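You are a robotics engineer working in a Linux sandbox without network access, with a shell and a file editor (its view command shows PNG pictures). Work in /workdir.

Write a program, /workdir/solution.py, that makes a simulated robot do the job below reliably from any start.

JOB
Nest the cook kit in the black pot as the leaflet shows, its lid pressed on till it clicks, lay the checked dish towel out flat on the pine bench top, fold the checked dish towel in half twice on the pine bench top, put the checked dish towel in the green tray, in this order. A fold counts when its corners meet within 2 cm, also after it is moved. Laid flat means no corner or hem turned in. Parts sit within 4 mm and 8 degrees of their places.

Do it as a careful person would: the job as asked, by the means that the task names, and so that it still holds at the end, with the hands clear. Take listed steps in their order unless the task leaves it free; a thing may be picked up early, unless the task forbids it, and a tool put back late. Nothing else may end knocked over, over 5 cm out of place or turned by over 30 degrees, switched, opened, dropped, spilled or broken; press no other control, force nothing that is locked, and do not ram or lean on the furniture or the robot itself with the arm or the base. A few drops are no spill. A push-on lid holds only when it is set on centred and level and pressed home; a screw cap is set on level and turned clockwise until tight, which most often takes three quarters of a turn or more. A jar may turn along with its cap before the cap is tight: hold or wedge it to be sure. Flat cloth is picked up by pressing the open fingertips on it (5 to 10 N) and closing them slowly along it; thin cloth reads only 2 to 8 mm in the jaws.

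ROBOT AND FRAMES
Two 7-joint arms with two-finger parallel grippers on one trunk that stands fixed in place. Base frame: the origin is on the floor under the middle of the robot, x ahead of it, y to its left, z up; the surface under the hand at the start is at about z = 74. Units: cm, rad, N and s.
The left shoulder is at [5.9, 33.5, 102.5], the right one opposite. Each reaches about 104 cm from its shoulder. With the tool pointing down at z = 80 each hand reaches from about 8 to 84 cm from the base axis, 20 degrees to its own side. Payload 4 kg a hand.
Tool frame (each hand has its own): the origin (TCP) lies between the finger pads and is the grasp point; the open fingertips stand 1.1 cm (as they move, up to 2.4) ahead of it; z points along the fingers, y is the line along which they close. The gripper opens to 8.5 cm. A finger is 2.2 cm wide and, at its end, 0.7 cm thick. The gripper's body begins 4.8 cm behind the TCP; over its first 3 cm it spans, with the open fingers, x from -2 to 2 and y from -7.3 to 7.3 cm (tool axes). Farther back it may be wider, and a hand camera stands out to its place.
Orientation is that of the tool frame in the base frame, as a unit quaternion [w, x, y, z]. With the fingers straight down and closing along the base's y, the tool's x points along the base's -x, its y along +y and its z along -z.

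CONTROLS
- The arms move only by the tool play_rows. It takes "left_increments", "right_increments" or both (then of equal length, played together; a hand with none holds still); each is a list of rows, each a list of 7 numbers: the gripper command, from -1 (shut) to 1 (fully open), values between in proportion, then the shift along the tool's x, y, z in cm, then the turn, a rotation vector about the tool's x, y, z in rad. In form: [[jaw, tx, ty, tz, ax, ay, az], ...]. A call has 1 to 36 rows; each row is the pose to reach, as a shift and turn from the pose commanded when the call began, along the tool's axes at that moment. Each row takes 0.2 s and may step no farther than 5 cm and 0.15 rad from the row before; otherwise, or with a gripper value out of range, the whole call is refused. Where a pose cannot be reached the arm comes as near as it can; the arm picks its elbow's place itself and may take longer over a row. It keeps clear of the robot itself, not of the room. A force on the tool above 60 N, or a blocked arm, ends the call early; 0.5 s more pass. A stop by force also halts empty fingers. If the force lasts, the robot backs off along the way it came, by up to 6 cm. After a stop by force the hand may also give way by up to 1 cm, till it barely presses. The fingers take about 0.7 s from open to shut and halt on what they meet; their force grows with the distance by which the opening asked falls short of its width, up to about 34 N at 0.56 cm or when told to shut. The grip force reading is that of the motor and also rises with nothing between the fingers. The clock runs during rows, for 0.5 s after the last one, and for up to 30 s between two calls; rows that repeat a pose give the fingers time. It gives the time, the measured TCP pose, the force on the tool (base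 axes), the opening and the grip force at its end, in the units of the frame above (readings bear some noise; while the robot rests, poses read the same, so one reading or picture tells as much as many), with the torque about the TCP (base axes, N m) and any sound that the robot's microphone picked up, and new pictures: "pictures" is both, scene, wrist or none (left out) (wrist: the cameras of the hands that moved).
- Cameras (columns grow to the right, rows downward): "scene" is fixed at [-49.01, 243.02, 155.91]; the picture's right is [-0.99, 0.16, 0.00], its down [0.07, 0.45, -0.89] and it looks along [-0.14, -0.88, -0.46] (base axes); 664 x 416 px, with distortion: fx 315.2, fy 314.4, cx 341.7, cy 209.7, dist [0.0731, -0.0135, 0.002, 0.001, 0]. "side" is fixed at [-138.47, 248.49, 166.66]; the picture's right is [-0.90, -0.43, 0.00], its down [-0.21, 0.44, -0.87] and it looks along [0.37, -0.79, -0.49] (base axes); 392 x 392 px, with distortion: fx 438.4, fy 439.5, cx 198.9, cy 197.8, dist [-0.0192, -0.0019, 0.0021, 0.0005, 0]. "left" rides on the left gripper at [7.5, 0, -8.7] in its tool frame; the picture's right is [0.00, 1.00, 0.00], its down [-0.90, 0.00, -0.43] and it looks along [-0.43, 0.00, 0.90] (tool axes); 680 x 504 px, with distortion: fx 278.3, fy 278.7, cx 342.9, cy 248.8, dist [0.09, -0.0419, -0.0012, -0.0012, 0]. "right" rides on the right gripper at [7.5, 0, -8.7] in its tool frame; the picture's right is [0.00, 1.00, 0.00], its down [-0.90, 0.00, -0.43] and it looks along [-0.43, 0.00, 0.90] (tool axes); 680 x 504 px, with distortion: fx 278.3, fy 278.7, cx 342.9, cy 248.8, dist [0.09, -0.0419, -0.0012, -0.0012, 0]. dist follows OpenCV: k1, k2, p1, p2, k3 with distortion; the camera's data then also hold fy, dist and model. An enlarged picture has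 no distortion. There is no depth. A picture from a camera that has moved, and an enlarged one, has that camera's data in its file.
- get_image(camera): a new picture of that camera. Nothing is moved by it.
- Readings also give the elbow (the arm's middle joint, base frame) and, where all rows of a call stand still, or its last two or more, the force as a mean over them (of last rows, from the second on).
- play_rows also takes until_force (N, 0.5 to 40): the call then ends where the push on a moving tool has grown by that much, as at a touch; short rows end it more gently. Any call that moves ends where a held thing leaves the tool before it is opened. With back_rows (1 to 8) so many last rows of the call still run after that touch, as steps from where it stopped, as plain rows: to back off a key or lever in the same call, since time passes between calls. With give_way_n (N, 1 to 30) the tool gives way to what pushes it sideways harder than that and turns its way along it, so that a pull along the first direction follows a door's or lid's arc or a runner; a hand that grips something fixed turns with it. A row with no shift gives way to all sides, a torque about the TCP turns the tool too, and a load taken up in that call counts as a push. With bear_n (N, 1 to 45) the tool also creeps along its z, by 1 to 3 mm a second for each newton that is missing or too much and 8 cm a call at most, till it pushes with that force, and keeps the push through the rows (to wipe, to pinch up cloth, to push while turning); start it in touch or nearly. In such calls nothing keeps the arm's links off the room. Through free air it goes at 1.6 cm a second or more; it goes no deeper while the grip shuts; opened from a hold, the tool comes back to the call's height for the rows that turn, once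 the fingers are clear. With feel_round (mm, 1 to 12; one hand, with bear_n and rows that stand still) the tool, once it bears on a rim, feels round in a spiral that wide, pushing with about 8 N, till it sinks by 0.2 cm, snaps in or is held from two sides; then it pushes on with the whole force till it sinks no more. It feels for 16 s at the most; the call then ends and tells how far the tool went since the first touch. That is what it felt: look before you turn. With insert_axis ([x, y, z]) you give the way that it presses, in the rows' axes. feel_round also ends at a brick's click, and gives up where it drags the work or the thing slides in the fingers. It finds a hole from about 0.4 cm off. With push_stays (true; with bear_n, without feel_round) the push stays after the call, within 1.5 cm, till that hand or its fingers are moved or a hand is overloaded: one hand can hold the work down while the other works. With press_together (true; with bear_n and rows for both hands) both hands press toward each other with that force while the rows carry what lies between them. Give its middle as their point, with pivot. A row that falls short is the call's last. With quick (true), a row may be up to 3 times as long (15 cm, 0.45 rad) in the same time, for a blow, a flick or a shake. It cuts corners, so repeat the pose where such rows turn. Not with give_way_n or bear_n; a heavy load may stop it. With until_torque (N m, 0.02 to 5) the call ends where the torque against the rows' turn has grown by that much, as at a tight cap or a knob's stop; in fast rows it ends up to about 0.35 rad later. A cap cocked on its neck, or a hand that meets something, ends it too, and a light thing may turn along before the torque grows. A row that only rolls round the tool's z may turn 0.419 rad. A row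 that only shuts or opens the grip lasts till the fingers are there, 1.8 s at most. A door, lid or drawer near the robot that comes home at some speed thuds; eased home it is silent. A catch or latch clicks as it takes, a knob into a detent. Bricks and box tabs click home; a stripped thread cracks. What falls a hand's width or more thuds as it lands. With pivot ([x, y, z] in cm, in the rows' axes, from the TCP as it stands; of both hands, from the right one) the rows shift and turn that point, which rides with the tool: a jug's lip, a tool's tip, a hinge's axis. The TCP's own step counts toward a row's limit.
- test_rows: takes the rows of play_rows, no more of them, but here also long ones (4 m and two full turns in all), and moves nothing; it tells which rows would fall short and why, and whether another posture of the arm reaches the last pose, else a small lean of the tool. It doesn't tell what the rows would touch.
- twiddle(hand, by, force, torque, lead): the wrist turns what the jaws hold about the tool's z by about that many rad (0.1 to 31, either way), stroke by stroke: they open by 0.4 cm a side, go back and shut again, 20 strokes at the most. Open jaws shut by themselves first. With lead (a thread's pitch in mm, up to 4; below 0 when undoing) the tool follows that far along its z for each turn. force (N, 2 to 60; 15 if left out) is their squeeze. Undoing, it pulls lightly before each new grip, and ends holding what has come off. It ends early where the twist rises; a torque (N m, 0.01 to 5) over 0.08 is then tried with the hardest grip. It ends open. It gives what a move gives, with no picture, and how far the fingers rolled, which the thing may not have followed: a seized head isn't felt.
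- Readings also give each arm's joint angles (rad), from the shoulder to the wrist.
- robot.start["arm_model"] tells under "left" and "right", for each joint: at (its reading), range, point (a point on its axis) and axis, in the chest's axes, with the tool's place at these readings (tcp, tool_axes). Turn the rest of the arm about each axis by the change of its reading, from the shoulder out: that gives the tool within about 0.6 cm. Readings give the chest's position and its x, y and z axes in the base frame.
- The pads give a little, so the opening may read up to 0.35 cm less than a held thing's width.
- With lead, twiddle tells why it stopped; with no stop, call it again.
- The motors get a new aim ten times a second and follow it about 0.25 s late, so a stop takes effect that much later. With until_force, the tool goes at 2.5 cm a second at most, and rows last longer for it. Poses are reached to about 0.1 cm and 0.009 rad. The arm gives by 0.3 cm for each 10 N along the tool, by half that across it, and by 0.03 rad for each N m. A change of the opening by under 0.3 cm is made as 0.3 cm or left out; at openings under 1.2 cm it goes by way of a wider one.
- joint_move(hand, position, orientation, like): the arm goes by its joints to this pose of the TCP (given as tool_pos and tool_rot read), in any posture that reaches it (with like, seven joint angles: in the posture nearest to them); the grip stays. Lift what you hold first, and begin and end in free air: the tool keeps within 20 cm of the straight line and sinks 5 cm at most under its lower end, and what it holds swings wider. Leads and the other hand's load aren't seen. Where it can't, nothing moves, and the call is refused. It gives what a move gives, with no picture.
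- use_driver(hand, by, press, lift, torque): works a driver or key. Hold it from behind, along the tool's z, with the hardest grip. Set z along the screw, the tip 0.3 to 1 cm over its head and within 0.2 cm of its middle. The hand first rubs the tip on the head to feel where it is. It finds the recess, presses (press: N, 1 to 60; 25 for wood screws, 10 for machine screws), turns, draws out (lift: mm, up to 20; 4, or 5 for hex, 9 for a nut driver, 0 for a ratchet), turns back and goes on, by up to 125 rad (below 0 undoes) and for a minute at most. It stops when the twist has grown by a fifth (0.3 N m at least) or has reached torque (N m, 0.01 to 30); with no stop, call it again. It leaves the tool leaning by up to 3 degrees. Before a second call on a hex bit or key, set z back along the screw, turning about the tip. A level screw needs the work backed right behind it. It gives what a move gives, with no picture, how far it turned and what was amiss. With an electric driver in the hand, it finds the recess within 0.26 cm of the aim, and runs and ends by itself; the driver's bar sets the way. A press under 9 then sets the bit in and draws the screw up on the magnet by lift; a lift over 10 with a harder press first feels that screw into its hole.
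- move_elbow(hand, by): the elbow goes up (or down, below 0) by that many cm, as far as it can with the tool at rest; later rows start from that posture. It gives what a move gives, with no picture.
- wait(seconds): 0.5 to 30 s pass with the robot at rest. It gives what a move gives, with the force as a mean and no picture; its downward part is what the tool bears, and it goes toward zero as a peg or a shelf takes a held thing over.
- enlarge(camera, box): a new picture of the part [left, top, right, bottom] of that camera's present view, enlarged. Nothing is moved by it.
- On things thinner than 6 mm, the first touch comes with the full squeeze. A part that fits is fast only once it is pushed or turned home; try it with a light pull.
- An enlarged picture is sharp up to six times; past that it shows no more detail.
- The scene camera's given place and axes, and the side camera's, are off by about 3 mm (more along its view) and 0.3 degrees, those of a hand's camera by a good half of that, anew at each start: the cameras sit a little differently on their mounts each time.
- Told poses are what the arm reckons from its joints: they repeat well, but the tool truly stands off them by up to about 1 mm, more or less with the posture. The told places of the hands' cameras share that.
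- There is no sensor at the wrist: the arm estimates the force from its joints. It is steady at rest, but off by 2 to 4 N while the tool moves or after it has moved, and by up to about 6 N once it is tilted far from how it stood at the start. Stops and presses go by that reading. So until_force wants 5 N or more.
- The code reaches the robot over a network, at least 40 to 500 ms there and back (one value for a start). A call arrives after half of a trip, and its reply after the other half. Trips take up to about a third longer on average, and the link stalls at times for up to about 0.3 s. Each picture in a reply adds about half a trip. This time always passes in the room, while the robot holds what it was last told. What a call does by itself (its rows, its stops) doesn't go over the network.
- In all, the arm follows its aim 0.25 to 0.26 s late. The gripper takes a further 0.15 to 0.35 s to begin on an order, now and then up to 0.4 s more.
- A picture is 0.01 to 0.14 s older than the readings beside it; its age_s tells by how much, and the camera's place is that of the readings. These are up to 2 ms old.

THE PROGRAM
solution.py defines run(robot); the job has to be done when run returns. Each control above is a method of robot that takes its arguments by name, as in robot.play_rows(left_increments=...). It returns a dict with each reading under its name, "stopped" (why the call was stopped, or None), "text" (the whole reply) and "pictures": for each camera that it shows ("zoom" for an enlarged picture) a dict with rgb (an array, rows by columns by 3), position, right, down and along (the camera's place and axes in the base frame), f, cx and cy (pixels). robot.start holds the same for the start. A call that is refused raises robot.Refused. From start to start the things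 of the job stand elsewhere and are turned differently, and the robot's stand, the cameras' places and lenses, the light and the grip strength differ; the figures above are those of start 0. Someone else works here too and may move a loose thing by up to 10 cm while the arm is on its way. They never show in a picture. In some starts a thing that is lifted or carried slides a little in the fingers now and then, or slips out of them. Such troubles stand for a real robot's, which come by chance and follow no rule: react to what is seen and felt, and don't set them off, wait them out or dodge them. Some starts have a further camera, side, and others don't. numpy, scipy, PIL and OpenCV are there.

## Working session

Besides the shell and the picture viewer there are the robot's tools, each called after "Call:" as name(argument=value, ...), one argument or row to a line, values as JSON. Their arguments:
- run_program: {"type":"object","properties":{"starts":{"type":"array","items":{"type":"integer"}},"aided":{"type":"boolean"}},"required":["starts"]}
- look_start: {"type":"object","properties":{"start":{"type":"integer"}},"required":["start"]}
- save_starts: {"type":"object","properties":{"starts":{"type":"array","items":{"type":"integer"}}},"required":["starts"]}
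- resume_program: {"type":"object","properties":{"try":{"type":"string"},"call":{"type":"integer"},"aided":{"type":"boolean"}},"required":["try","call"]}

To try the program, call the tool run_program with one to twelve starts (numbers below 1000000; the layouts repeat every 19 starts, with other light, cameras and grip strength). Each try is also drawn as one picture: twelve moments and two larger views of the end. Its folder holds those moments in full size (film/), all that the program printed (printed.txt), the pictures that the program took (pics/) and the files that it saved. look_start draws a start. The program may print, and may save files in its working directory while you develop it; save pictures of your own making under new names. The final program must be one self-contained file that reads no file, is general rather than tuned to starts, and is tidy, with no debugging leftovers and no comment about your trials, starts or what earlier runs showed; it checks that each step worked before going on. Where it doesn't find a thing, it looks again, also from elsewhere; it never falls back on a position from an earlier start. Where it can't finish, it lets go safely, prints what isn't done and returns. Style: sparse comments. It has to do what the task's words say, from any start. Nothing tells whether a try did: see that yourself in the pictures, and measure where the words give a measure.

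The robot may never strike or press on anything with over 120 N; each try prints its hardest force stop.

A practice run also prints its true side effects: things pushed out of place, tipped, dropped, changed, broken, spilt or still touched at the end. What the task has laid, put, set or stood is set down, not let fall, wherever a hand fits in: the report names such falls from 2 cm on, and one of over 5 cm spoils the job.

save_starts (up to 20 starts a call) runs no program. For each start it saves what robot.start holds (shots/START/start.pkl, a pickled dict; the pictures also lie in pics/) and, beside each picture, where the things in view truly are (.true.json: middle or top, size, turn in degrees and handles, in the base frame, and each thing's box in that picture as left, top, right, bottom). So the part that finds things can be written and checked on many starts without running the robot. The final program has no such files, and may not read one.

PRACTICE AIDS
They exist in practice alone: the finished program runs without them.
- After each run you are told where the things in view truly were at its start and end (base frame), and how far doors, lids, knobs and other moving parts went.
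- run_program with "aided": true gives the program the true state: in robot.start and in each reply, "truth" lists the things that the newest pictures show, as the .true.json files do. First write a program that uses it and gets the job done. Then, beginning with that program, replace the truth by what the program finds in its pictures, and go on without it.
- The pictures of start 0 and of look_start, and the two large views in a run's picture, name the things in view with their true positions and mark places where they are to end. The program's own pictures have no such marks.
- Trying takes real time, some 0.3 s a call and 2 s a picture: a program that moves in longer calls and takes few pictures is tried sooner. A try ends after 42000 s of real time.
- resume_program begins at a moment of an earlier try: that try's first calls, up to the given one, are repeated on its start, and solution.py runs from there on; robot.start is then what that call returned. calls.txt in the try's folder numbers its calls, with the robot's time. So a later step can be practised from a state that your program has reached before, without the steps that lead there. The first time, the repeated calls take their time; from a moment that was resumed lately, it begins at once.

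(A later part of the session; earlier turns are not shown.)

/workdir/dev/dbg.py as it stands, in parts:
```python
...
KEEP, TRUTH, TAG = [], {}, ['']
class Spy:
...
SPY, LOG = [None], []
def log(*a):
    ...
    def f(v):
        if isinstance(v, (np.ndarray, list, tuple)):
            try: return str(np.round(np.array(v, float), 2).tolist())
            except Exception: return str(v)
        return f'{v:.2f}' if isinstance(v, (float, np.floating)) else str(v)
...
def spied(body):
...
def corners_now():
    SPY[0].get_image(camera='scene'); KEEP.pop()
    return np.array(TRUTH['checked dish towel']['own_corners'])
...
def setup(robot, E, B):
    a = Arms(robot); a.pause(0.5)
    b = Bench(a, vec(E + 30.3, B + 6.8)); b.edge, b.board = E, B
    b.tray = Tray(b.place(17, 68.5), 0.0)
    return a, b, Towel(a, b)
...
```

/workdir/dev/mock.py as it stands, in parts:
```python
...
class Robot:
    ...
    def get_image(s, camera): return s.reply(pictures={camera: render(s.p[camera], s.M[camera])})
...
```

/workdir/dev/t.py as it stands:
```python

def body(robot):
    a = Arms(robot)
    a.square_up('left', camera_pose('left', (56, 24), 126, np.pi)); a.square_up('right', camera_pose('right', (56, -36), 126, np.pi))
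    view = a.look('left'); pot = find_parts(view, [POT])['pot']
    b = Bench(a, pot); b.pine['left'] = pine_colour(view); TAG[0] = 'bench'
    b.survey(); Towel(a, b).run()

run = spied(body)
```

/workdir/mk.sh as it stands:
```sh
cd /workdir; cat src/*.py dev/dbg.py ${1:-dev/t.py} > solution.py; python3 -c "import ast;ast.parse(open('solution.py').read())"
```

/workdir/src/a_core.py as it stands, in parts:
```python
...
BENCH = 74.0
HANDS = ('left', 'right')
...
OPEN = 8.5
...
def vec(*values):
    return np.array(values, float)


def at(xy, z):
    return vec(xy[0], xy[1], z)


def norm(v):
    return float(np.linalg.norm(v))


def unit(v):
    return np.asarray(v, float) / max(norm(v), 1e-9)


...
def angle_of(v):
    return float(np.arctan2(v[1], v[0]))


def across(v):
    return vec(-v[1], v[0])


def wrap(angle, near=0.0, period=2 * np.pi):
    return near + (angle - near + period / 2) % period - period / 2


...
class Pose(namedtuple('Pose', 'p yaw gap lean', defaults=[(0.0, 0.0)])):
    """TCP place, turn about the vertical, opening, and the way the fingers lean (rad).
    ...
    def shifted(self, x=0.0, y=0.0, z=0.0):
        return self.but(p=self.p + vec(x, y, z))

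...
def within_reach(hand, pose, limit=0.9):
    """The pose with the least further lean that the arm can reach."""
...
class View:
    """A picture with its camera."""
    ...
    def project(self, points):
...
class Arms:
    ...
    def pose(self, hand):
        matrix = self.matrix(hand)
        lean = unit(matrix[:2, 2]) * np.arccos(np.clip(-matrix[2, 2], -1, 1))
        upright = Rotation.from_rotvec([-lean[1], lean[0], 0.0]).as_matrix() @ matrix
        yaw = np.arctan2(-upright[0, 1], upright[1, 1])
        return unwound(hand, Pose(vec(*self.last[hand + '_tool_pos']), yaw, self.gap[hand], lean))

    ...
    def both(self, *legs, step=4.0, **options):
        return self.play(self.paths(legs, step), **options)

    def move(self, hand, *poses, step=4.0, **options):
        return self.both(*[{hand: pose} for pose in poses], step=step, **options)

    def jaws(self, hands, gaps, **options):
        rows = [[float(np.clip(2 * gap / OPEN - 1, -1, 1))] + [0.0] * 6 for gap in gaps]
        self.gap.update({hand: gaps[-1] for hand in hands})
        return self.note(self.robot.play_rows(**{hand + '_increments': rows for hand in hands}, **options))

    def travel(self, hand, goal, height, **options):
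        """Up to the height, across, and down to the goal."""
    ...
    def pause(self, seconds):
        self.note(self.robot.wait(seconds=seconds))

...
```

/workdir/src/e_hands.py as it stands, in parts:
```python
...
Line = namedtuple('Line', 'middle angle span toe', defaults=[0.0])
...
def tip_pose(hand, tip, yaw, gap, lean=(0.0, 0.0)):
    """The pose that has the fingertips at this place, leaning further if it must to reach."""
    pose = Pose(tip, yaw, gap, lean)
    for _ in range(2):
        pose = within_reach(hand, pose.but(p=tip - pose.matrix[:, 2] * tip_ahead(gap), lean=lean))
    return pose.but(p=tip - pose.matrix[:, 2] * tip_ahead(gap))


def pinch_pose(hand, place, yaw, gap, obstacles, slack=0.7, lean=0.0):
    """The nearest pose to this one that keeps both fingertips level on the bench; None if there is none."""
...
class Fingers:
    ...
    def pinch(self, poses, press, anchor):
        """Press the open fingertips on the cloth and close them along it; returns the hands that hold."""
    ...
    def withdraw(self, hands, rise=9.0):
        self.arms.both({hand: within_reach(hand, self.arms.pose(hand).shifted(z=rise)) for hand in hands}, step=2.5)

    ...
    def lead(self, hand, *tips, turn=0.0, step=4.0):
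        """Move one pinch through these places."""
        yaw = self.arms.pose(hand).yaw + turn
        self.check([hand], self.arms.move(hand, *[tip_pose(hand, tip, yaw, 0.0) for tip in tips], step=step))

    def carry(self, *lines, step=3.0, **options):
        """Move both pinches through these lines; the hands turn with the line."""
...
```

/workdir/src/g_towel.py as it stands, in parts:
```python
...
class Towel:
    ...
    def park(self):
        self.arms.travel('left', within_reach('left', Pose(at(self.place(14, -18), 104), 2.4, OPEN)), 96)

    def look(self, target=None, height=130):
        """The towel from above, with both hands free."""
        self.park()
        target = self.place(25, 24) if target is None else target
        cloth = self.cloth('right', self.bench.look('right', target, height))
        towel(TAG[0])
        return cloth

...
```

```bash
cd /workdir && cat > dev/t_c1.py <<'EOF'

def show(tag):
    C = corners_now(); log('RESULT', tag, np.round(C - vec(0, 0, 74), 1), 'top %.1f' % (TRUTH['checked dish towel']['top_z'] - 74), 'max %.1f' % max(norm(p - q) for p in C for q in C)); return C

def body(robot):
    a, b, t = setup(robot, 21.75, 2.0); t.layers = 2; f = t.fingers; TAG[0] = 'x'
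    a.travel('right', Pose(vec(55, -46, 95), 2.4, OPEN), 95); a.travel('left', Pose(vec(31, -20, 95), 0.8, OPEN), 95)
    C0 = corners_now()[:, :2]; v = unit(C0[2] + C0[1] - C0[3] - C0[0]); u = -across(v)
    L, R = (C0[1] + C0[2]) / 2, (C0[0] + C0[3]) / 2
    gap, inset = GAP, INSET
    dn, df = unit(u + v), unit(v - u)
    places = {'left': R + inset * dn, 'right': R + 21.8 * u + inset * df}
    poses = {'left': pinch_pose('left', places['left'], angle_of(dn), gap, [], 0.0, 0.05), 'right': pinch_pose('right', places['right'], angle_of(df), gap, [], 0.0, 0.05)}
    a.both({h: within_reach(h, p.shifted(z=10)) for h, p in poses.items()})
    f.pinch(poses, 8, (0, 0)); show('pinched')
    for h in HANDS: a.look(h)
    def to(s, z, turn, ins):
        out = {}
        for h, sg, w in (('left', 1, ins), ('right', -1, 21.8 - ins)):
            out[h] = tip_pose(h, at(R + u * w + v * s, BENCH + z), poses[h].yaw - sg * turn, 0.0, 0.08 * sg * u)
        return out
    if MODE == 'classic':
        a.both(to(4, 4, 0.2, 2.4), to(9, 10, 0.5, 2.8), to(16, 14, 0.78, 3.0), step=1.5); show('up')
        for h in HANDS: a.look(h)
        a.both(to(24, 12, 0.78, 3.0), to(31, 7, 0.78, 3.0), to(34.5, 3, 0.78, 3.0), to(35.0, 1.0, 0.78, 3.0), step=1.2)
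    else:
        a.both(to(4, 4, 0.0, 2.4), to(10, 20, 0.2, 2.8), to(14, 37, 0.4, 3.0), step=2.5); a.pause(1); show('up')
        a.both(to(14, 34, 0.4, 3.0), to(28, 29, 0.4, 3.0), to(33, 15, 0.4, 3.0), step=1.5); C = show('half')[:, :2]
        for h in HANDS: a.look(h)
        goal = (C[1] + C[2]) / 2 - R; s = goal @ v; R = R + u * (goal @ u)
        a.both(to(s + 12, 11, 0.2, 2.8), to(s + 6, 7, 0.0, 2.6), to(s + 2.5, 3, 0.0, 2.4), to(s + 2.1, 1.0, 0.0, 2.3), step=1.2)
    show('over'); [a.look(h) for h in HANDS]
    a.jaws(HANDS, [1.0, 2.0, 3.0, 3.5]); a.pause(1.0)
    show('open'); [a.look(h) for h in HANDS]
    f.withdraw(HANDS); a.move('left', a.pose('left').shifted(y=25)); C = show('end'); t.look(C.mean(0)[:2] + vec(10, -8 if MODE == 'classic' else 8), 106); show('end')

GAP, INSET, MODE = 5.0, 3.2, 'classic'
run = spied(body)
EOF
sh mk.sh dev/t_c1.py; cat dev/raw.py dev/res.py
```

```text
"""raw.py RUN cols width [indices]"""
exec(open('/workdir/dev/tops.py').read().split("if __name__")[0])
R = sorted(os.listdir('/workdir/runs'))[-1] if sys.argv[1] == '-' else sys.argv[1]
K = load(R); I = eval('[' + sys.argv[4] + ']') if len(sys.argv) > 4 else range(len(K)); w = int(sys.argv[3]); ims = []
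for i in I:
    if K[i]['pictures'] and K[i]['tag']:
        im = bgr(pic(K[i])); ims.append(label(cv2.resize(im, (w, im.shape[0] * w // im.shape[1]), interpolation=cv2.INTER_AREA), f'{i} {K[i]["tag"]}'))
sheet(ims, int(sys.argv[2]))
import sys,glob,re
for d in sorted(glob.glob(f'/workdir/runs/{sys.argv[1]}_*')):
    L=open(d+'/log.txt').read().split('\n'); out=[]; tag=''
    for l in L:
        m=re.match(r'\[(\d+) (\d+)s p(\d+)\] +(.*)',l)
        if m and re.search(sys.argv[2],m[4]): out.append(('p'+m[3]+' ' if 'p' in sys.argv[3:] else '')+('c'+m[1]+' ' if 'c' in sys.argv[3:] else '')+m[4].replace('RESULT ','').replace(', ',',').replace('bottom-top ',''))
    print(d.split('start')[1],'|'.join(out))
```

Call:
resume_program(
  try="038_start101",
  call=109,
  aided=true,
)

```text
start 101: the program ran to its end; ended at 341 s after 35 calls; force stops 0; side effects: camp tray was pushed out of place; picture: runs/051_start101/film.png
truly, at the start (base frame, cm): windscreen ring middle [52.2, 21.5, 77.7], turned -166.0 degrees; brass dish middle [29.2, 27.1, 75.9], turned 143.0 degrees; purple can stove middle [41.5, 24.5, 77.2], turned -90.0 degrees; orange flame cover middle [41.3, 7.5, 76.7], turned -90.0 degrees; white fuel measure middle [40.5, 16.2, 75.7], turned -90.0 degrees; billy lid middle [31.3, 10.0, 76.3], turned -90.0 degrees; checked dish towel middle [52.2, -15.7, 76.6], its own corners [[53.8, -29.5, 74.1], [48.5, -17.6, 74.1], [58.5, -6.3, 74.1], [48.2, -20.0, 77.8]], 16% lying open; pine bench top top [61.5, -20.5, 74.0], turned 90.0 degrees; camp tray top [43.7, -54.5, 74.4], turned -82.0 degrees; black billy pot middle [52.3, 8.8, 78.8], turned -90.0 degrees; cook kit board middle [42.5, 16.0, 75.0], turned -90.0 degrees
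truly, at the end (base frame, cm): windscreen ring middle [52.2, 21.5, 77.7], turned -166.0 degrees; brass dish middle [29.2, 27.1, 75.9], turned 143.0 degrees; purple can stove middle [41.5, 24.5, 77.2], turned -90.0 degrees; orange flame cover middle [41.3, 7.5, 76.7], turned -90.0 degrees; white fuel measure middle [40.5, 16.2, 75.7], turned -90.0 degrees; billy lid middle [31.3, 10.0, 76.3], turned -90.0 degrees; checked dish towel middle [39.4, -11.1, 74.8], its own corners [[32.0, -7.9, 76.7], [28.3, -7.1, 74.1], [28.1, -6.5, 74.7], [31.5, -7.7, 76.6]], 23% lying open; pine bench top top [61.5, -20.5, 74.0], turned 90.0 degrees; camp tray top [39.0, -66.6, 74.4], turned -90.0 degrees; cook kit board middle [42.5, 16.0, 75.0], turned -90.0 degrees; black billy pot middle [52.3, 8.8, 78.8], turned -90.0 degrees
truly, parts that move: brown kit box lid turns from 90 (shut) to 0 (open) degrees: 0 at the start, 0 to 0 on the way, 0 at the end
```

```bash
cd /workdir && cut -c1-200 runs/051*/log.txt; python3 dev/raw.py - 3 460
```

```text
[10 310s p0]   pinched l 0.28/28 r 0.32/28
[11 310s p0] RESULT pinched [[31.3, -40.6, 1.1], [28.3, -6.7, 0.1], [28.2, -6.1, 0.8], [32.3, -39.9, 1.1]] top 2.4 max 34.6
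[15 315s p2] RESULT up [[31.4, -25.7, 11.3], [28.3, -6.7, 0.1], [28.2, -6.1, 0.7], [31.2, -25.1, 11.7]] top 15.9 max 22.5
[20 322s p4] RESULT over [[31.3, -6.3, 1.7], [28.3, -6.7, 0.1], [28.1, -6.2, 0.7], [31.0, -6.2, 1.5]] top 3.0 max 3.4
[25 326s p6] RESULT open [[31.4, -7.8, 1.9], [28.3, -7.1, 0.1], [28.1, -6.5, 0.7], [31.1, -7.6, 1.8]] top 2.9 max 3.7
[30 331s p8] RESULT end [[32.0, -7.9, 2.7], [28.3, -7.1, 0.1], [28.1, -6.5, 0.7], [31.5, -7.7, 2.6]] top 4.1 max 4.6
[34 340s p9] x towel 32,-8,2.7 28,-7,0.1 28,-6,0.7 32,-8,2.6 0.23 top 4.1 sides 0.5 4.6 0.9 4.1
[35 340s p9] RESULT end [[32.0, -7.9, 2.7], [28.3, -7.1, 0.1], [28.1, -6.5, 0.7], [31.5, -7.7, 2.6]] top 4.1 max 4.6
```

View /workdir/v/o.png

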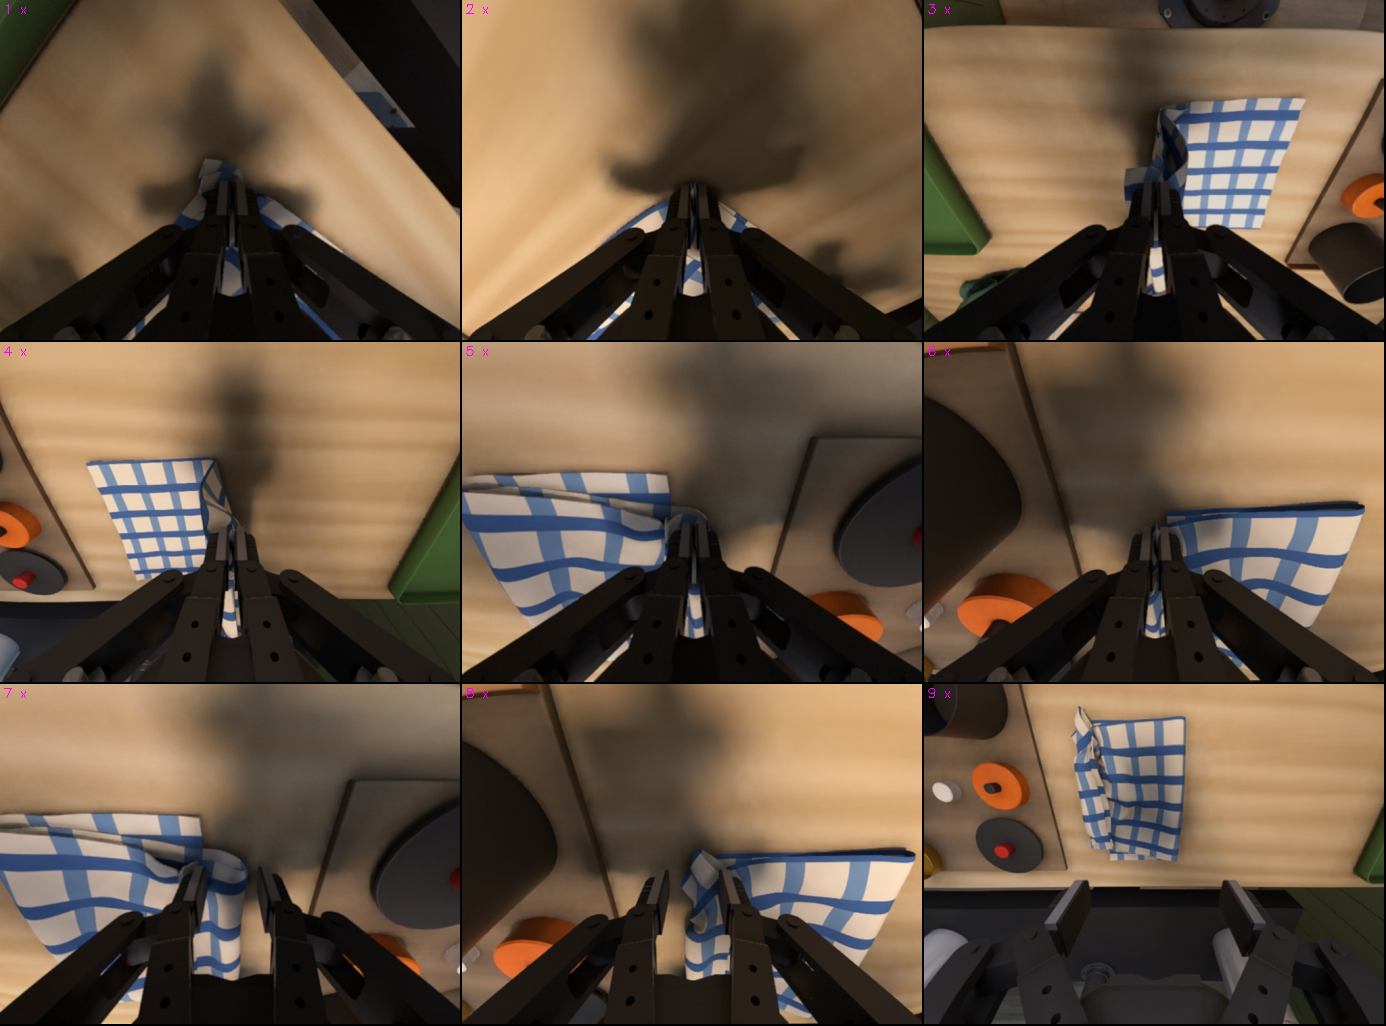

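```bash
cd /workdir && sed -i "s/^GAP, INSET, MODE = .*/GAP, INSET, MODE = 5.0, 3.2, 'drape'/" dev/t_c1.py && sh mk.sh dev/t_c1.py
```

```text
(no output)
```

Call:
resume_program(
  try="038_start101",
  call=109,
  aided=true,
)

```text
start 101: the program ran to its end; ended at 363 s after 39 calls; force stops 0; side effects: camp tray was pushed out of place; picture: runs/052_start101/film.png
truly, at the start (base frame, cm): windscreen ring middle [52.2, 21.5, 77.7], turned -166.0 degrees; brass dish middle [29.2, 27.1, 75.9], turned 143.0 degrees; purple can stove middle [41.5, 24.5, 77.2], turned -90.0 degrees; orange flame cover middle [41.3, 7.5, 76.7], turned -90.0 degrees; white fuel measure middle [40.5, 16.2, 75.7], turned -90.0 degrees; billy lid middle [31.3, 10.0, 76.3], turned -90.0 degrees; checked dish towel middle [52.2, -15.7, 76.6], its own corners [[53.8, -29.5, 74.1], [48.5, -17.6, 74.1], [58.5, -6.3, 74.1], [48.2, -20.0, 77.8]], 16% lying open; pine bench top top [61.5, -20.5, 74.0], turned 90.0 degrees; camp tray top [43.7, -54.5, 74.4], turned -82.0 degrees; black billy pot middle [52.3, 8.8, 78.8], turned -90.0 degrees; cook kit board middle [42.5, 16.0, 75.0], turned -90.0 degrees
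truly, at the end (base frame, cm): windscreen ring middle [52.2, 21.5, 77.7], turned -166.0 degrees; brass dish middle [29.2, 27.1, 75.9], turned 143.0 degrees; purple can stove middle [41.5, 24.5, 77.2], turned -90.0 degrees; orange flame cover middle [41.3, 7.5, 76.7], turned -90.0 degrees; white fuel measure middle [40.5, 16.2, 75.7], turned -90.0 degrees; billy lid middle [31.3, 10.0, 76.3], turned -90.0 degrees; checked dish towel middle [39.8, -14.6, 74.6], its own corners [[31.0, -18.9, 75.0], [29.3, -18.5, 74.1], [29.0, -17.8, 74.4], [31.4, -18.8, 75.1]], 23% lying open; pine bench top top [61.5, -20.5, 74.0], turned 90.0 degrees; camp tray top [39.0, -66.6, 74.4], turned -90.0 degrees; cook kit board middle [42.5, 16.0, 75.0], turned -90.0 degrees; black billy pot middle [52.3, 8.8, 78.8], turned -90.0 degrees
truly, parts that move: brown kit box lid turns from 90 (shut) to 0 (open) degrees: 0 at the start, 0 to 0 on the way, 0 at the end
```

```bash
cd /workdir && cut -c1-200 runs/052*/log.txt; python3 dev/raw.py - 3 460
```

```text
[10 309s p0]   pinched l 0.28/28 r 0.48/3
[11 315s p0]   pinched l 0.24/28 r 0.36/11
[12 317s p0]   pinched l 0.24/28 r 0.32/22
[13 317s p0] RESULT pinched [[31.1, -40.5, 1.0], [28.4, -6.7, 0.1], [28.2, -6.1, 0.8], [32.2, -39.9, 1.0]] top 2.5 max 34.5
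[16 322s p2]    !! left hand out of reach, approached as far as the arm can: row 12 (row 12: the arm would meet the other arm; short by 0.4 cm and 0.0 rad)
[18 323s p2] RESULT up [[31.4, -30.7, 20.5], [28.5, -15.4, 0.1], [28.3, -14.9, 0.8], [32.3, -30.7, 21.9]] top 25.4 max 26.9
[19 329s p2]    !! left hand out of reach, approached as far as the arm can: row 2 (row 2: the arm would meet the other arm; short by 1.1 cm and 0.017 rad)
[20 329s p2] RESULT half [[31.6, -30.4, 22.2], [29.3, -18.5, 0.1], [29.1, -17.9, 0.7], [32.4, -30.3, 23.5]] top 27.8 max 26.4
[25 340s p4] RESULT over [[30.9, -18.7, 1.2], [29.3, -18.5, 0.1], [29.0, -17.8, 0.2], [32.3, -18.3, 1.4]] top 2.7 max 3.5
[30 350s p6] RESULT open [[31.0, -18.9, 1.0], [29.3, -18.5, 0.1], [29.0, -17.8, 0.4], [31.9, -18.8, 1.1]] top 2.4 max 3.1
[35 355s p8] RESULT end [[31.0, -18.9, 1.0], [29.3, -18.5, 0.1], [29.0, -17.8, 0.4], [31.4, -18.8, 1.1]] top 2.4 max 2.7
[38 362s p9] x towel 31,-19,1.0 29,-18,0.1 29,-18,0.4 31,-19,1.1 0.23 top 2.4 sides 0.4 2.0 0.8 2.7
[39 362s p9] RESULT end [[31.0, -18.9, 1.0], [29.3, -18.5, 0.1], [29.0, -17.8, 0.4], [31.4, -18.8, 1.1]] top 2.4 max 2.7
```

View /workdir/v/o.png

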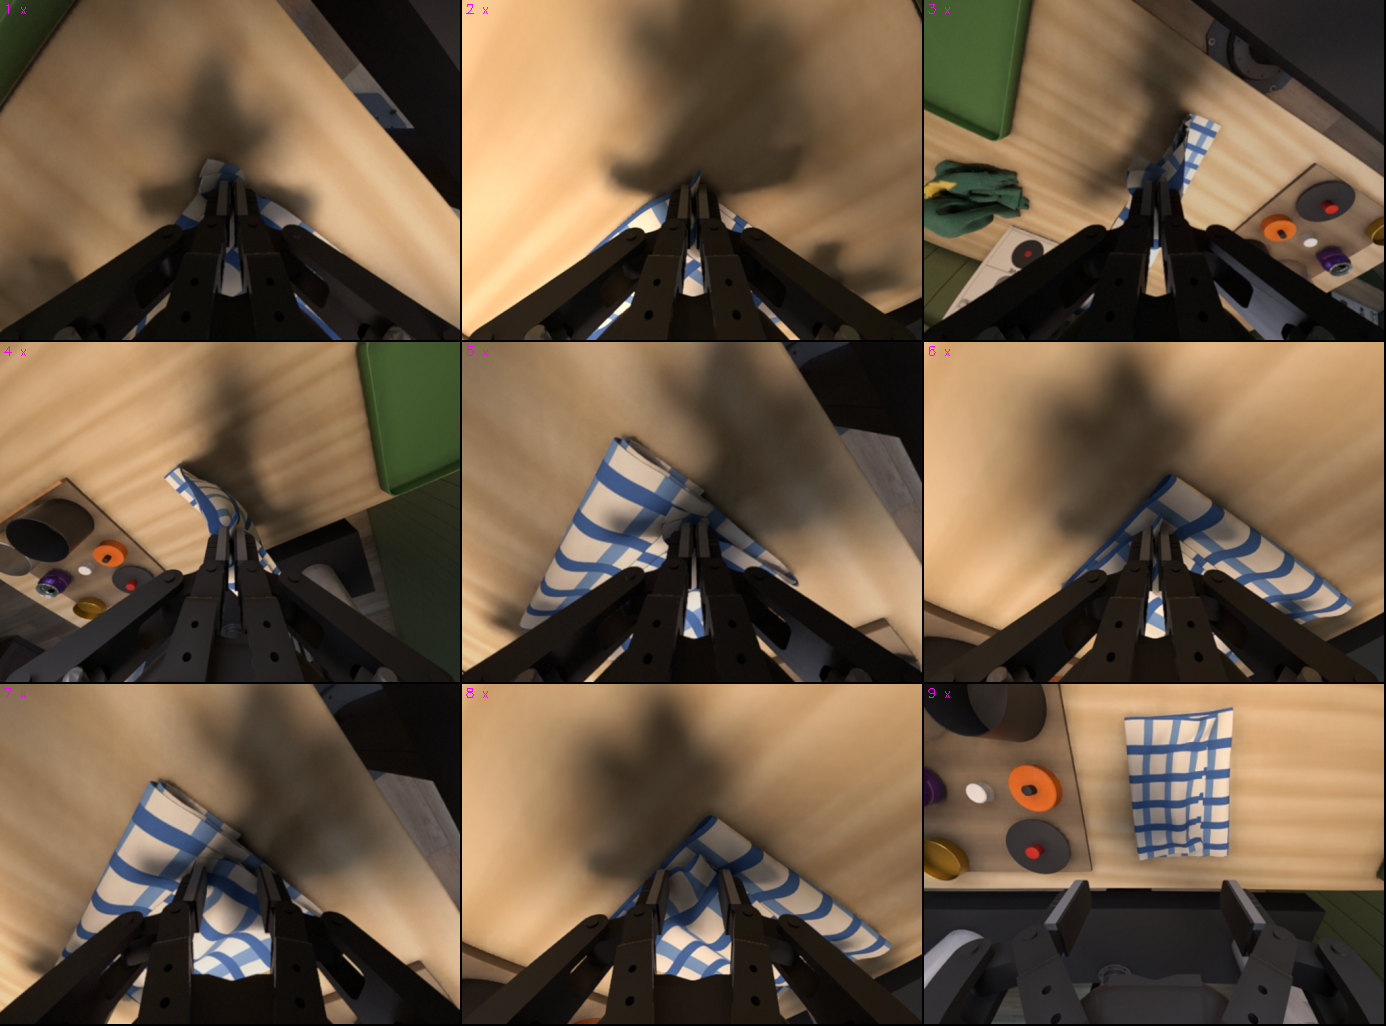

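```bash
cd /workdir && cat >> dev/dbg.py <<'EOF'
def show(tag):
    C = corners_now(); log('RESULT', tag, np.round(C - vec(0, 0, 74), 1), 'top %.1f' % (TRUTH['checked dish towel']['top_z'] - 74), 'max %.1f' % max(norm(p - q) for p in C for q in C)); return C
SCENE = []
def side(tag, p, half=20):
    if not SCENE: SCENE.append(View(SPY[0].get_image(camera='scene')['pictures']['scene'])); KEEP.pop()
    u, v = SCENE[0].project(np.array([p], float))[0]; old, TAG[0] = TAG[0], tag
    SPY[0].enlarge(camera='scene', box=[int(u - half), int(v - half * 0.7), int(u + half), int(v + half * 0.7)]); TAG[0] = old
EOF
cat > dev/t_c2.py <<'EOF'

def body(robot):
    a, b, t = setup(robot, 21.75, 2.0); t.layers = 2; f = t.fingers; TAG[0] = 'x'
    a.travel('right', Pose(vec(31, -42, 92), 0.8, OPEN), 95); a.travel('left', within_reach('left', Pose(vec(50, -26, 95), 2.4, OPEN)), 95)
    C0 = corners_now()[:, :2]; v = unit(C0[2] + C0[1] - C0[3] - C0[0]); u = -across(v)
    R = (C0[0] + C0[3]) / 2
    gap, inset = 4.6, 2.8
    dn, df = unit(u + v), unit(v - u)
    poses = {'right': pinch_pose('right', R + inset * dn, angle_of(dn), gap, [], 0.0, 0.05), 'left': pinch_pose('left', R + 21.8 * u + inset * df, angle_of(df), gap, [], 0.0, 0.0)}
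    a.both({h: within_reach(h, p.shifted(z=10)) for h, p in poses.items()})
    f.pinch(poses, 8, (0, 0)); show('pinched')
    for h in HANDS: a.look(h)
    y, span = -16.0, 16.5
    line = lambda x, h, yy=y: Line(vec(x, yy, BENCH + h), np.pi / 2, span)
    here = f.line()
    f.carry(Line(here.middle + vec(0, 2, 5), here.angle, span), Line(vec(44, -26, 94), 0.6, span), line(56, 37), step=3); a.pause(1); show('up'); side('up', (52, y, 90), 34)
    f.carry(line(55, 34.5), line(45, 29.5), line(29, 16.4), step=2); C = show('half'); side('half', (38, -8, 80))
    for h in HANDS: a.look(h)
    for radii in TRAJ:
        hem = (C[1] + C[2])[:2] / 2; L5 = hem[0] - 16.2; yy = hem[1] + 10.9
        pts = [line(L5 + r * np.cos(an), r * np.sin(an), y + (yy - y) * k / 5) for k, (r, an) in enumerate(zip(radii, np.radians([95, 72, 50, 30, 15, 5])))]
        f.carry(*pts[:4], step=1.0); side('%s' % (radii[1:4],), (38, -8, 78))
        f.carry(*pts[4:], step=1.0); side('end', (38, -8, 78)); log('hem', hem, radii); show('over')
        if radii is TRAJ[-1]: break
        f.carry(line(40, 12), line(36, 24), line(48, 26), line(56, 37), line(55, 34.5), line(45, 29.5), line(29, 16.4), step=2.5); C = corners_now()
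    [a.look(h) for h in HANDS]
    a.jaws(HANDS, [1.0, 2.0, 3.0, 3.5]); a.pause(1.0)
    f.withdraw(HANDS); a.move('left', a.pose('left').shifted(y=25)); C = show('end'); side('end', (38, -8, 78)); t.look(C.mean(0)[:2] + vec(-8, 10), 106)

TRAJ = [(16.4, 15.9, 15.3, 14.6, 14.0, 13.6), (15, 14.5, 14.2, 13.9, 13.7, 13.6), (13.5, 13.2, 13.2, 13.4, 13.6, 13.6), (13, 12, 12, 13.5, 13.8, 13.6), (14, 13.8, 14.2, 14.2, 13.9, 13.6)]
run = spied(body)
EOF
sh mk.sh dev/t_c2.py
```

```text
(no output)
```

Call:
resume_program(
  try="038_start101",
  call=109,
  aided=true,
)

```text
start 101: the program ran to its end; ended at 317 s after 15 calls; force stops 0; side effects: camp tray was pushed out of place; camp towel is still touched; picture: runs/053_start101/film.png
truly, at the start (base frame, cm): windscreen ring middle [52.2, 21.5, 77.7], turned -166.0 degrees; brass dish middle [29.2, 27.1, 75.9], turned 143.0 degrees; purple can stove middle [41.5, 24.5, 77.2], turned -90.0 degrees; orange flame cover middle [41.3, 7.5, 76.7], turned -90.0 degrees; white fuel measure middle [40.5, 16.2, 75.7], turned -90.0 degrees; billy lid middle [31.3, 10.0, 76.3], turned -90.0 degrees; checked dish towel middle [52.2, -15.7, 76.6], its own corners [[53.8, -29.5, 74.1], [48.5, -17.6, 74.1], [58.5, -6.3, 74.1], [48.2, -20.0, 77.8]], 16% lying open; pine bench top top [61.5, -20.5, 74.0], turned 90.0 degrees; camp tray top [43.7, -54.5, 74.4], turned -82.0 degrees; black billy pot middle [52.3, 8.8, 78.8], turned -90.0 degrees; cook kit board middle [42.5, 16.0, 75.0], turned -90.0 degrees
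truly, at the end (base frame, cm): windscreen ring middle [52.2, 21.5, 77.7], turned -166.0 degrees; brass dish middle [29.2, 27.1, 75.9], turned 143.0 degrees; purple can stove middle [41.5, 24.5, 77.2], turned -90.0 degrees; orange flame cover middle [41.3, 7.5, 76.7], turned -90.0 degrees; billy lid middle [31.3, 10.0, 76.3], turned -90.0 degrees; checked dish towel middle [40.1, -23.2, 74.4], its own corners [[31.2, -41.2, 74.1], [29.8, -6.0, 74.1], [29.7, -5.4, 74.7], [31.6, -40.8, 74.3]], 48% lying open; pine bench top top [61.5, -20.5, 74.0], turned 90.0 degrees; camp tray top [39.0, -66.6, 74.4], turned -90.0 degrees; green camp t-shirt middle [71.1, -56.0, 77.5], its own corners (two of the hem, then the upper outer ends) [[79.2, -56.4, 74.2], [71.6, -58.3, 74.1], [69.5, -46.1, 74.1], [77.2, -63.3, 74.3]], the middle of its top edge [62.0, -50.7, 74.2], 17% lying open; green tray middle [39.0, -66.6, 75.5], turned -90.0 degrees; wind gauge base middle [58.0, -20.5, 45.6], turned -90.0 degrees; cook kit leaflet middle [88.7, -26.7, 87.3], turned -91.0 degrees; wind gauge board middle [53.5, -20.5, 42.5], turned -90.0 degrees
<run_path>.Upset: stopped in row 3 (right hand): the held thing left the tool; the commanded pose is now the measured one
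```

```bash
cd /workdir && cut -c1-200 runs/053*/log.txt; python3 dev/raw.py - 5 300
```

```text
[10 312s p0]   pinched r 0.00/23 l 0.32/5
[11 315s p0]   pinched r 0.00/22 l 0.24/28
[12 315s p0] RESULT pinched [[31.2, -40.9, 0.1], [29.8, -6.0, 0.1], [29.7, -5.4, 0.7], [31.2, -40.2, 0.3]] top 2.6 max 35.5
[15 317s p2]    !! stopped in row 3 (right hand): the held thing left the tool; the commanded pose is now the measured one
[15 317s p2] Traceback (most recent call last):
  File "solution.py", line 1559, in run
    body(SPY[0])
    ~~~~^^^^^^^^
  File "solution.py", line 1634, in body
    f.carry(Line(here.middle + vec(0, 2, 5), here.angle, span), Line(vec(44, -26, 94), 0.6, span), line(56, 37), step=3); a.pause(1); show('up'); side('up', (52, y, 90), 34)
    ~~~~~~~^^^^^^^^^^^^^^^^^^^^^^^^^^^^^^^^^^^^^^^^^^^^^^^^^^^^^^^^^^^^^^^^^^^^^^^^^^^^^^^^^^^^^^^^^^^^^^^^^^^^^^^^^^^^^
  File "solution.py", line 1044, in carry
    self.check(HANDS, stopped)
    ~~~~~~~~~~^^^^^^^^^^^^^^^^
  File "solution.py", line 1018, in check
    raise Upset(stopped)
<run_path>.Upset: stopped in row 3 (right hand): the held thing left the tool; the commanded pose is now the measured one
```

View /workdir/v/o.png

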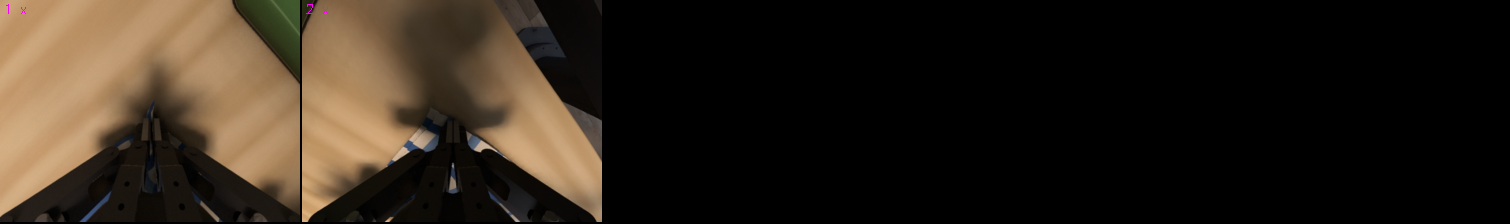

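```bash
cd /workdir && sed -i 's/gap, inset = 4.6, 2.8/gap, inset = 5.0, 3.6/; s/y, span = -16.0, 16.5/y, span = -16.0, 16.0/' dev/t_c2.py && sh mk.sh dev/t_c2.py
```

```text
(no output)
```

Call:
resume_program(
  try="038_start101",
  call=109,
  aided=true,
)

```text
start 101: the program ran to its end; ended at 440 s after 74 calls; force stops 0; side effects: camp tray was pushed out of place; picture: runs/054_start101/film.png
truly, at the start (base frame, cm): windscreen ring middle [52.2, 21.5, 77.7], turned -166.0 degrees; brass dish middle [29.2, 27.1, 75.9], turned 143.0 degrees; purple can stove middle [41.5, 24.5, 77.2], turned -90.0 degrees; orange flame cover middle [41.3, 7.5, 76.7], turned -90.0 degrees; white fuel measure middle [40.5, 16.2, 75.7], turned -90.0 degrees; billy lid middle [31.3, 10.0, 76.3], turned -90.0 degrees; checked dish towel middle [52.2, -15.7, 76.6], its own corners [[53.8, -29.5, 74.1], [48.5, -17.6, 74.1], [58.5, -6.3, 74.1], [48.2, -20.0, 77.8]], 16% lying open; pine bench top top [61.5, -20.5, 74.0], turned 90.0 degrees; camp tray top [43.7, -54.5, 74.4], turned -82.0 degrees; black billy pot middle [52.3, 8.8, 78.8], turned -90.0 degrees; cook kit board middle [42.5, 16.0, 75.0], turned -90.0 degrees
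truly, at the end (base frame, cm): windscreen ring middle [52.2, 21.5, 77.7], turned -166.0 degrees; brass dish middle [29.2, 27.1, 75.9], turned 143.0 degrees; purple can stove middle [41.5, 24.5, 77.2], turned -90.0 degrees; orange flame cover middle [41.0, 8.4, 76.7], turned -92.0 degrees; white fuel measure middle [40.5, 16.2, 75.7], turned -90.0 degrees; billy lid middle [31.3, 10.0, 76.3], turned -90.0 degrees; checked dish towel middle [36.6, -8.7, 75.3], its own corners [[29.6, -6.7, 74.3], [46.4, -13.5, 74.3], [45.1, -18.0, 74.1], [47.1, -14.2, 74.9]], 25% lying open; pine bench top top [61.5, -20.5, 74.0], turned 90.0 degrees; camp tray top [39.0, -66.6, 74.4], turned -90.0 degrees; cook kit board middle [42.5, 16.0, 75.0], turned -90.0 degrees; black billy pot middle [52.3, 8.8, 78.8], turned -90.0 degrees
```

```bash
cd /workdir && cut -c1-200 runs/054*/log.txt | head -40; python3 dev/raw.py - 5 300
```

```text
[10 311s p0]   pinched r 0.60/5 l 0.32/26
[11 319s p0]   pinched r 0.24/7 l 0.28/25
[12 321s p0]   pinched r 0.24/21 l 0.28/25
[13 321s p0] RESULT pinched [[31.9, -40.1, 0.6], [30.2, -6.0, 0.1], [30.0, -5.5, 0.7], [32.0, -39.2, 0.9]] top 3.0 max 34.7
[19 329s p2] RESULT up [[53.9, -6.6, 21.6], [53.7, -16.1, 3.3], [52.7, -20.7, 5.3], [58.1, -24.9, 37.2]] top 39.2 max 35.3
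[23 335s p3] RESULT half [[29.8, -6.7, 1.6], [48.0, -16.3, 0.3], [44.3, -20.5, 0.1], [31.0, -25.0, 16.7]] top 18.8 max 25.2
[30 344s p8] hem [46.15, -18.4] [16.4, 15.9, 15.3, 14.6, 14.0, 13.6]
[31 344s p8] RESULT over [[31.3, -6.3, 0.3], [48.0, -16.2, 0.3], [44.2, -20.7, 0.1], [45.6, -16.4, 1.5]] top 4.2 max 19.4
[38 362s p10] hem [46.2, -18.35] [15.0, 14.5, 14.2, 13.9, 13.7, 13.6]
[39 362s p10] RESULT over [[30.7, -6.2, 0.3], [47.5, -16.2, 0.2], [44.8, -19.9, 0.1], [45.6, -16.4, 1.5]] top 4.3 max 19.7
[46 380s p12] hem [46.15, -17.8] [13.5, 13.2, 13.2, 13.4, 13.6, 13.6]
[47 380s p12] RESULT over [[31.3, -7.0, 0.3], [47.1, -15.7, 0.3], [45.1, -19.6, 0.1], [45.5, -15.9, 1.5]] top 4.7 max 18.7
[54 399s p14] hem [46.2, -17.3] [13.0, 12.0, 12.0, 13.5, 13.8, 13.6]
[55 399s p14] RESULT over [[32.0, -6.7, 0.3], [47.1, -14.7, 0.5], [45.4, -19.0, 0.1], [45.5, -15.5, 1.5]] top 4.0 max 18.2
[62 417s p16] hem [46.05, -16.45] [14.0, 13.8, 14.2, 14.2, 13.9, 13.6]
[63 417s p16] RESULT over [[29.7, -6.7, 0.3], [46.1, -13.8, 0.5], [45.0, -17.9, 0.1], [45.3, -14.6, 1.4]] top 4.4 max 19.0
[70 432s p18] RESULT end [[29.6, -6.7, 0.3], [46.4, -13.5, 0.3], [45.1, -18.0, 0.1], [47.1, -14.2, 0.9]] top 4.3 max 19.2
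[74 439s p20] x towel 30,-7,0.3 46,-14,0.3 45,-18,0.1 47,-14,0.9 0.25 top 4.3 sides 19.0 18.1 4.7 4.4
```

View /workdir/v/o.png

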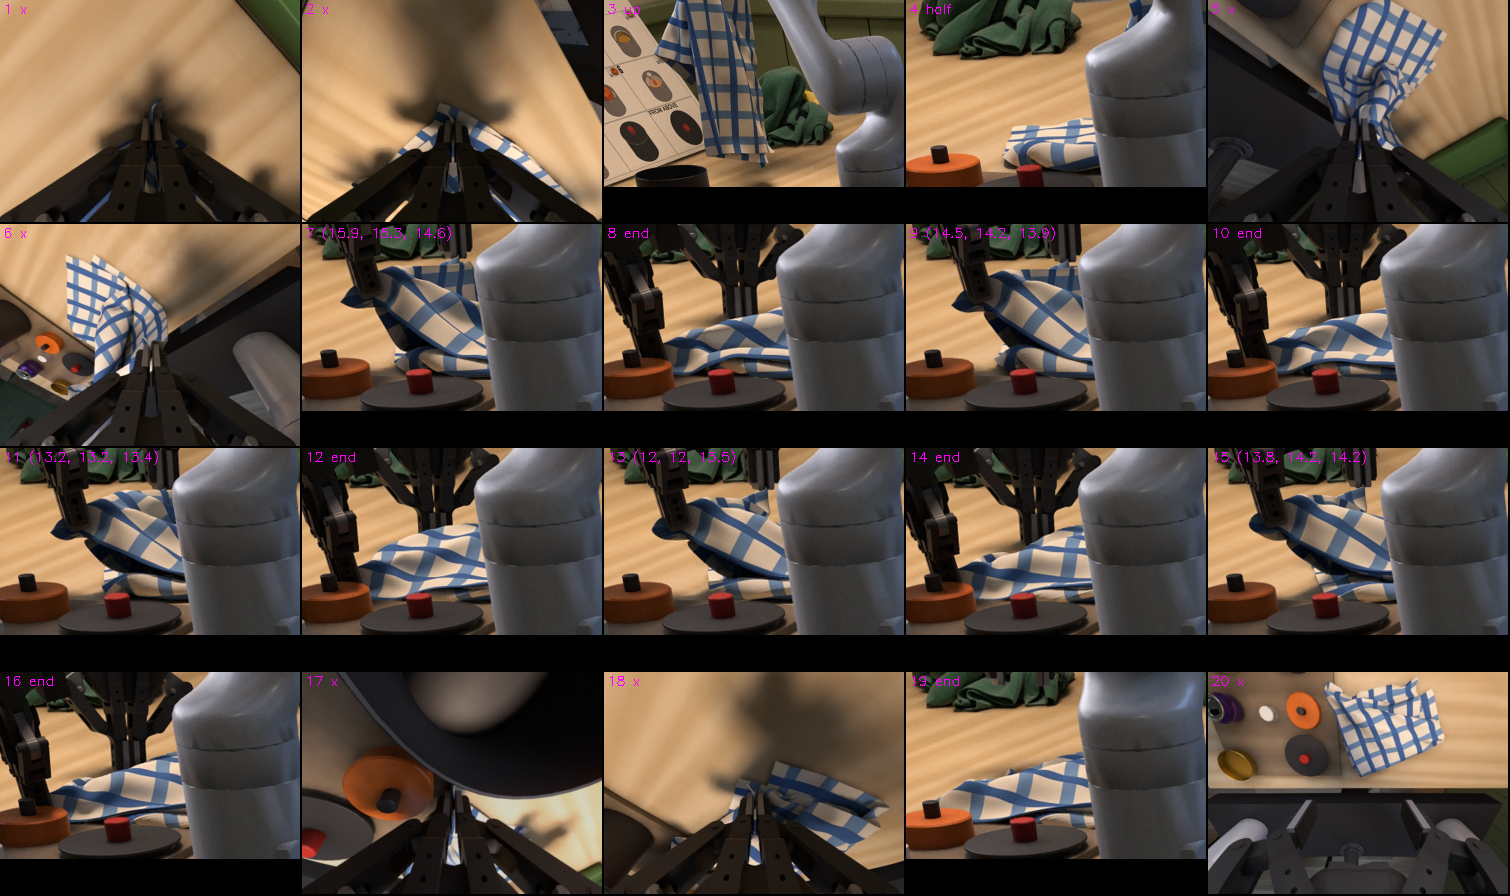

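```bash
cd /workdir && cat >> dev/dbg.py <<'EOF'
def one_fold(a, f, place, ridge, gap, press, depth, y, E, hand='right'):
    pose = pinch_pose(hand, place, ridge, gap, [], 0.0, 0.0)
    a.travel(hand, within_reach(hand, pose.shifted(z=8)), 90)
    f.pinch({hand: pose}, press, (0, 0)); show('pinched')
    tip = f.tip(hand); high = BENCH + depth + 3
    f.lead(hand, at(tip, high), step=2.0); a.pause(0.5); show('hang')
    f.lead(hand, vec(E + 20, y, high), turn=wrap(np.pi / 2 - a.pose(hand).yaw, 0, np.pi)); side('hang', (E + 20, y, 86), 26)
    f.lead(hand, vec(E - 3, y, high), step=2.5); a.pause(0.8); end = E + depth + 6
    f.lead(hand, vec(E - 3, y, high - 8), vec(end - 7, y, BENCH + 4), vec(end - 1, y, BENCH + 1.5), vec(end, y, BENCH + 0.8), step=1.5); show('laid')
    a.jaws([hand], [2.0] * 2); a.move(hand, a.pose(hand).shifted(x=2.6), step=0.7); f.withdraw([hand])
EOF
cat > dev/t_c3.py <<'EOF'

def body(robot):
    a, b, t = setup(robot, 21.75, 2.0); t.layers = 2; f = t.fingers; TAG[0] = 'x'; t.park()
    C0 = corners_now()[:, :2]; v = unit(C0[2] + C0[1] - C0[3] - C0[0]); u = -across(v)
    one_fold(a, f, C0.mean(0) + 9.5 * u, angle_of(u) + np.pi, 6.5, 7, 17.8, -22, 21.75)
    C = show('end'); t.look(C.mean(0)[:2] + vec(8, 0), 104)
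run = spied(body)
EOF
sh mk.sh dev/t_c3.py; grep -n "faults\|mounts\|RESULT pick" runs/038_start101/log.txt | cut -c1-150
```

```text
24:[76 206s p11]   faults 0 0 [0.11, 0.12, 0.14, 0.11]
27:[90 238s p15] mounts [-0.37, 0.04, 0.0] [-0.02, 0.04, 0.0]
28:[90 238s p15] RESULT pick gap1 4.80
38:[109 284s p18] RESULT pick gap2 5.00
106:[352 895s p43]   faults 13 4 [0.11, 0.14, 0.43, 0.1]
117:[384 982s p46]   faults 0 0 [0.13, 0.1, 0.14, 0.1]
118:[384 982s p46] RESULT pick gap1 4.00
129:[405 1035s p49] RESULT pick gap2 5.00
```

Call:
resume_program(
  try="038_start101",
  call=109,
  aided=true,
)

```text
start 101: the program ran to its end; ended at 331 s after 28 calls; force stops 0; side effects: camp tray was pushed out of place; picture: runs/055_start101/film.png
truly, at the start (base frame, cm): windscreen ring middle [52.2, 21.5, 77.7], turned -166.0 degrees; brass dish middle [29.2, 27.1, 75.9], turned 143.0 degrees; purple can stove middle [41.5, 24.5, 77.2], turned -90.0 degrees; orange flame cover middle [41.3, 7.5, 76.7], turned -90.0 degrees; white fuel measure middle [40.5, 16.2, 75.7], turned -90.0 degrees; billy lid middle [31.3, 10.0, 76.3], turned -90.0 degrees; checked dish towel middle [52.2, -15.7, 76.6], its own corners [[53.8, -29.5, 74.1], [48.5, -17.6, 74.1], [58.5, -6.3, 74.1], [48.2, -20.0, 77.8]], 16% lying open; pine bench top top [61.5, -20.5, 74.0], turned 90.0 degrees; camp tray top [43.7, -54.5, 74.4], turned -82.0 degrees; black billy pot middle [52.3, 8.8, 78.8], turned -90.0 degrees; cook kit board middle [42.5, 16.0, 75.0], turned -90.0 degrees
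truly, at the end (base frame, cm): windscreen ring middle [52.2, 21.5, 77.7], turned -166.0 degrees; brass dish middle [29.2, 27.1, 75.9], turned 143.0 degrees; purple can stove middle [41.5, 24.5, 77.2], turned -90.0 degrees; orange flame cover middle [41.3, 7.5, 76.7], turned -90.0 degrees; white fuel measure middle [40.5, 16.2, 75.7], turned -90.0 degrees; billy lid middle [31.3, 10.0, 76.3], turned -90.0 degrees; checked dish towel middle [38.7, -21.6, 74.7], its own corners [[29.4, -31.4, 74.1], [29.1, -30.9, 74.2], [30.7, -32.3, 74.8], [31.0, -28.2, 74.1]], 25% lying open; pine bench top top [61.5, -20.5, 74.0], turned 90.0 degrees; camp tray top [39.0, -66.6, 74.4], turned -90.0 degrees; cook kit board middle [42.5, 16.0, 75.0], turned -90.0 degrees; black billy pot middle [52.3, 8.8, 78.8], turned -90.0 degrees; green tray middle [39.0, -66.6, 75.5], turned -90.0 degrees
truly, parts that move: brown kit box right side turns from 90 (shut) to 0 (open) degrees: 0 at the start, 0 to 0 on the way, 0 at the end
```

```bash
cd /workdir && cut -c1-200 runs/055*/log.txt | head -40; python3 dev/raw.py - 2 500
```

```text
[9 300s p0]   pinched r 0.32/28
[10 300s p0] RESULT pinched [[29.4, -37.8, 0.1], [29.6, -6.1, 0.1], [30.2, -6.4, 0.7], [29.5, -36.5, 0.3]] top 3.2 max 31.7
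[13 304s p0] RESULT hang [[32.4, -23.4, 3.7], [32.4, -22.7, 3.7], [30.5, -21.2, 5.3], [32.5, -23.8, 5.2]] top 23.6 max 3.3
[21 320s p1] RESULT laid [[29.4, -31.4, 0.1], [29.1, -30.9, 0.2], [30.6, -32.3, 0.8], [31.0, -28.2, 0.1]] top 3.6 max 4.2
[25 325s p1] RESULT end [[29.4, -31.4, 0.1], [29.1, -30.9, 0.2], [30.7, -32.3, 0.8], [31.0, -28.2, 0.1]] top 3.1 max 4.2
[28 330s p2] x towel 29,-31,0.1 29,-31,0.2 31,-32,0.8 31,-28,0.1 0.25 top 3.1 sides 3.6 0.6 2.2 4.2
```

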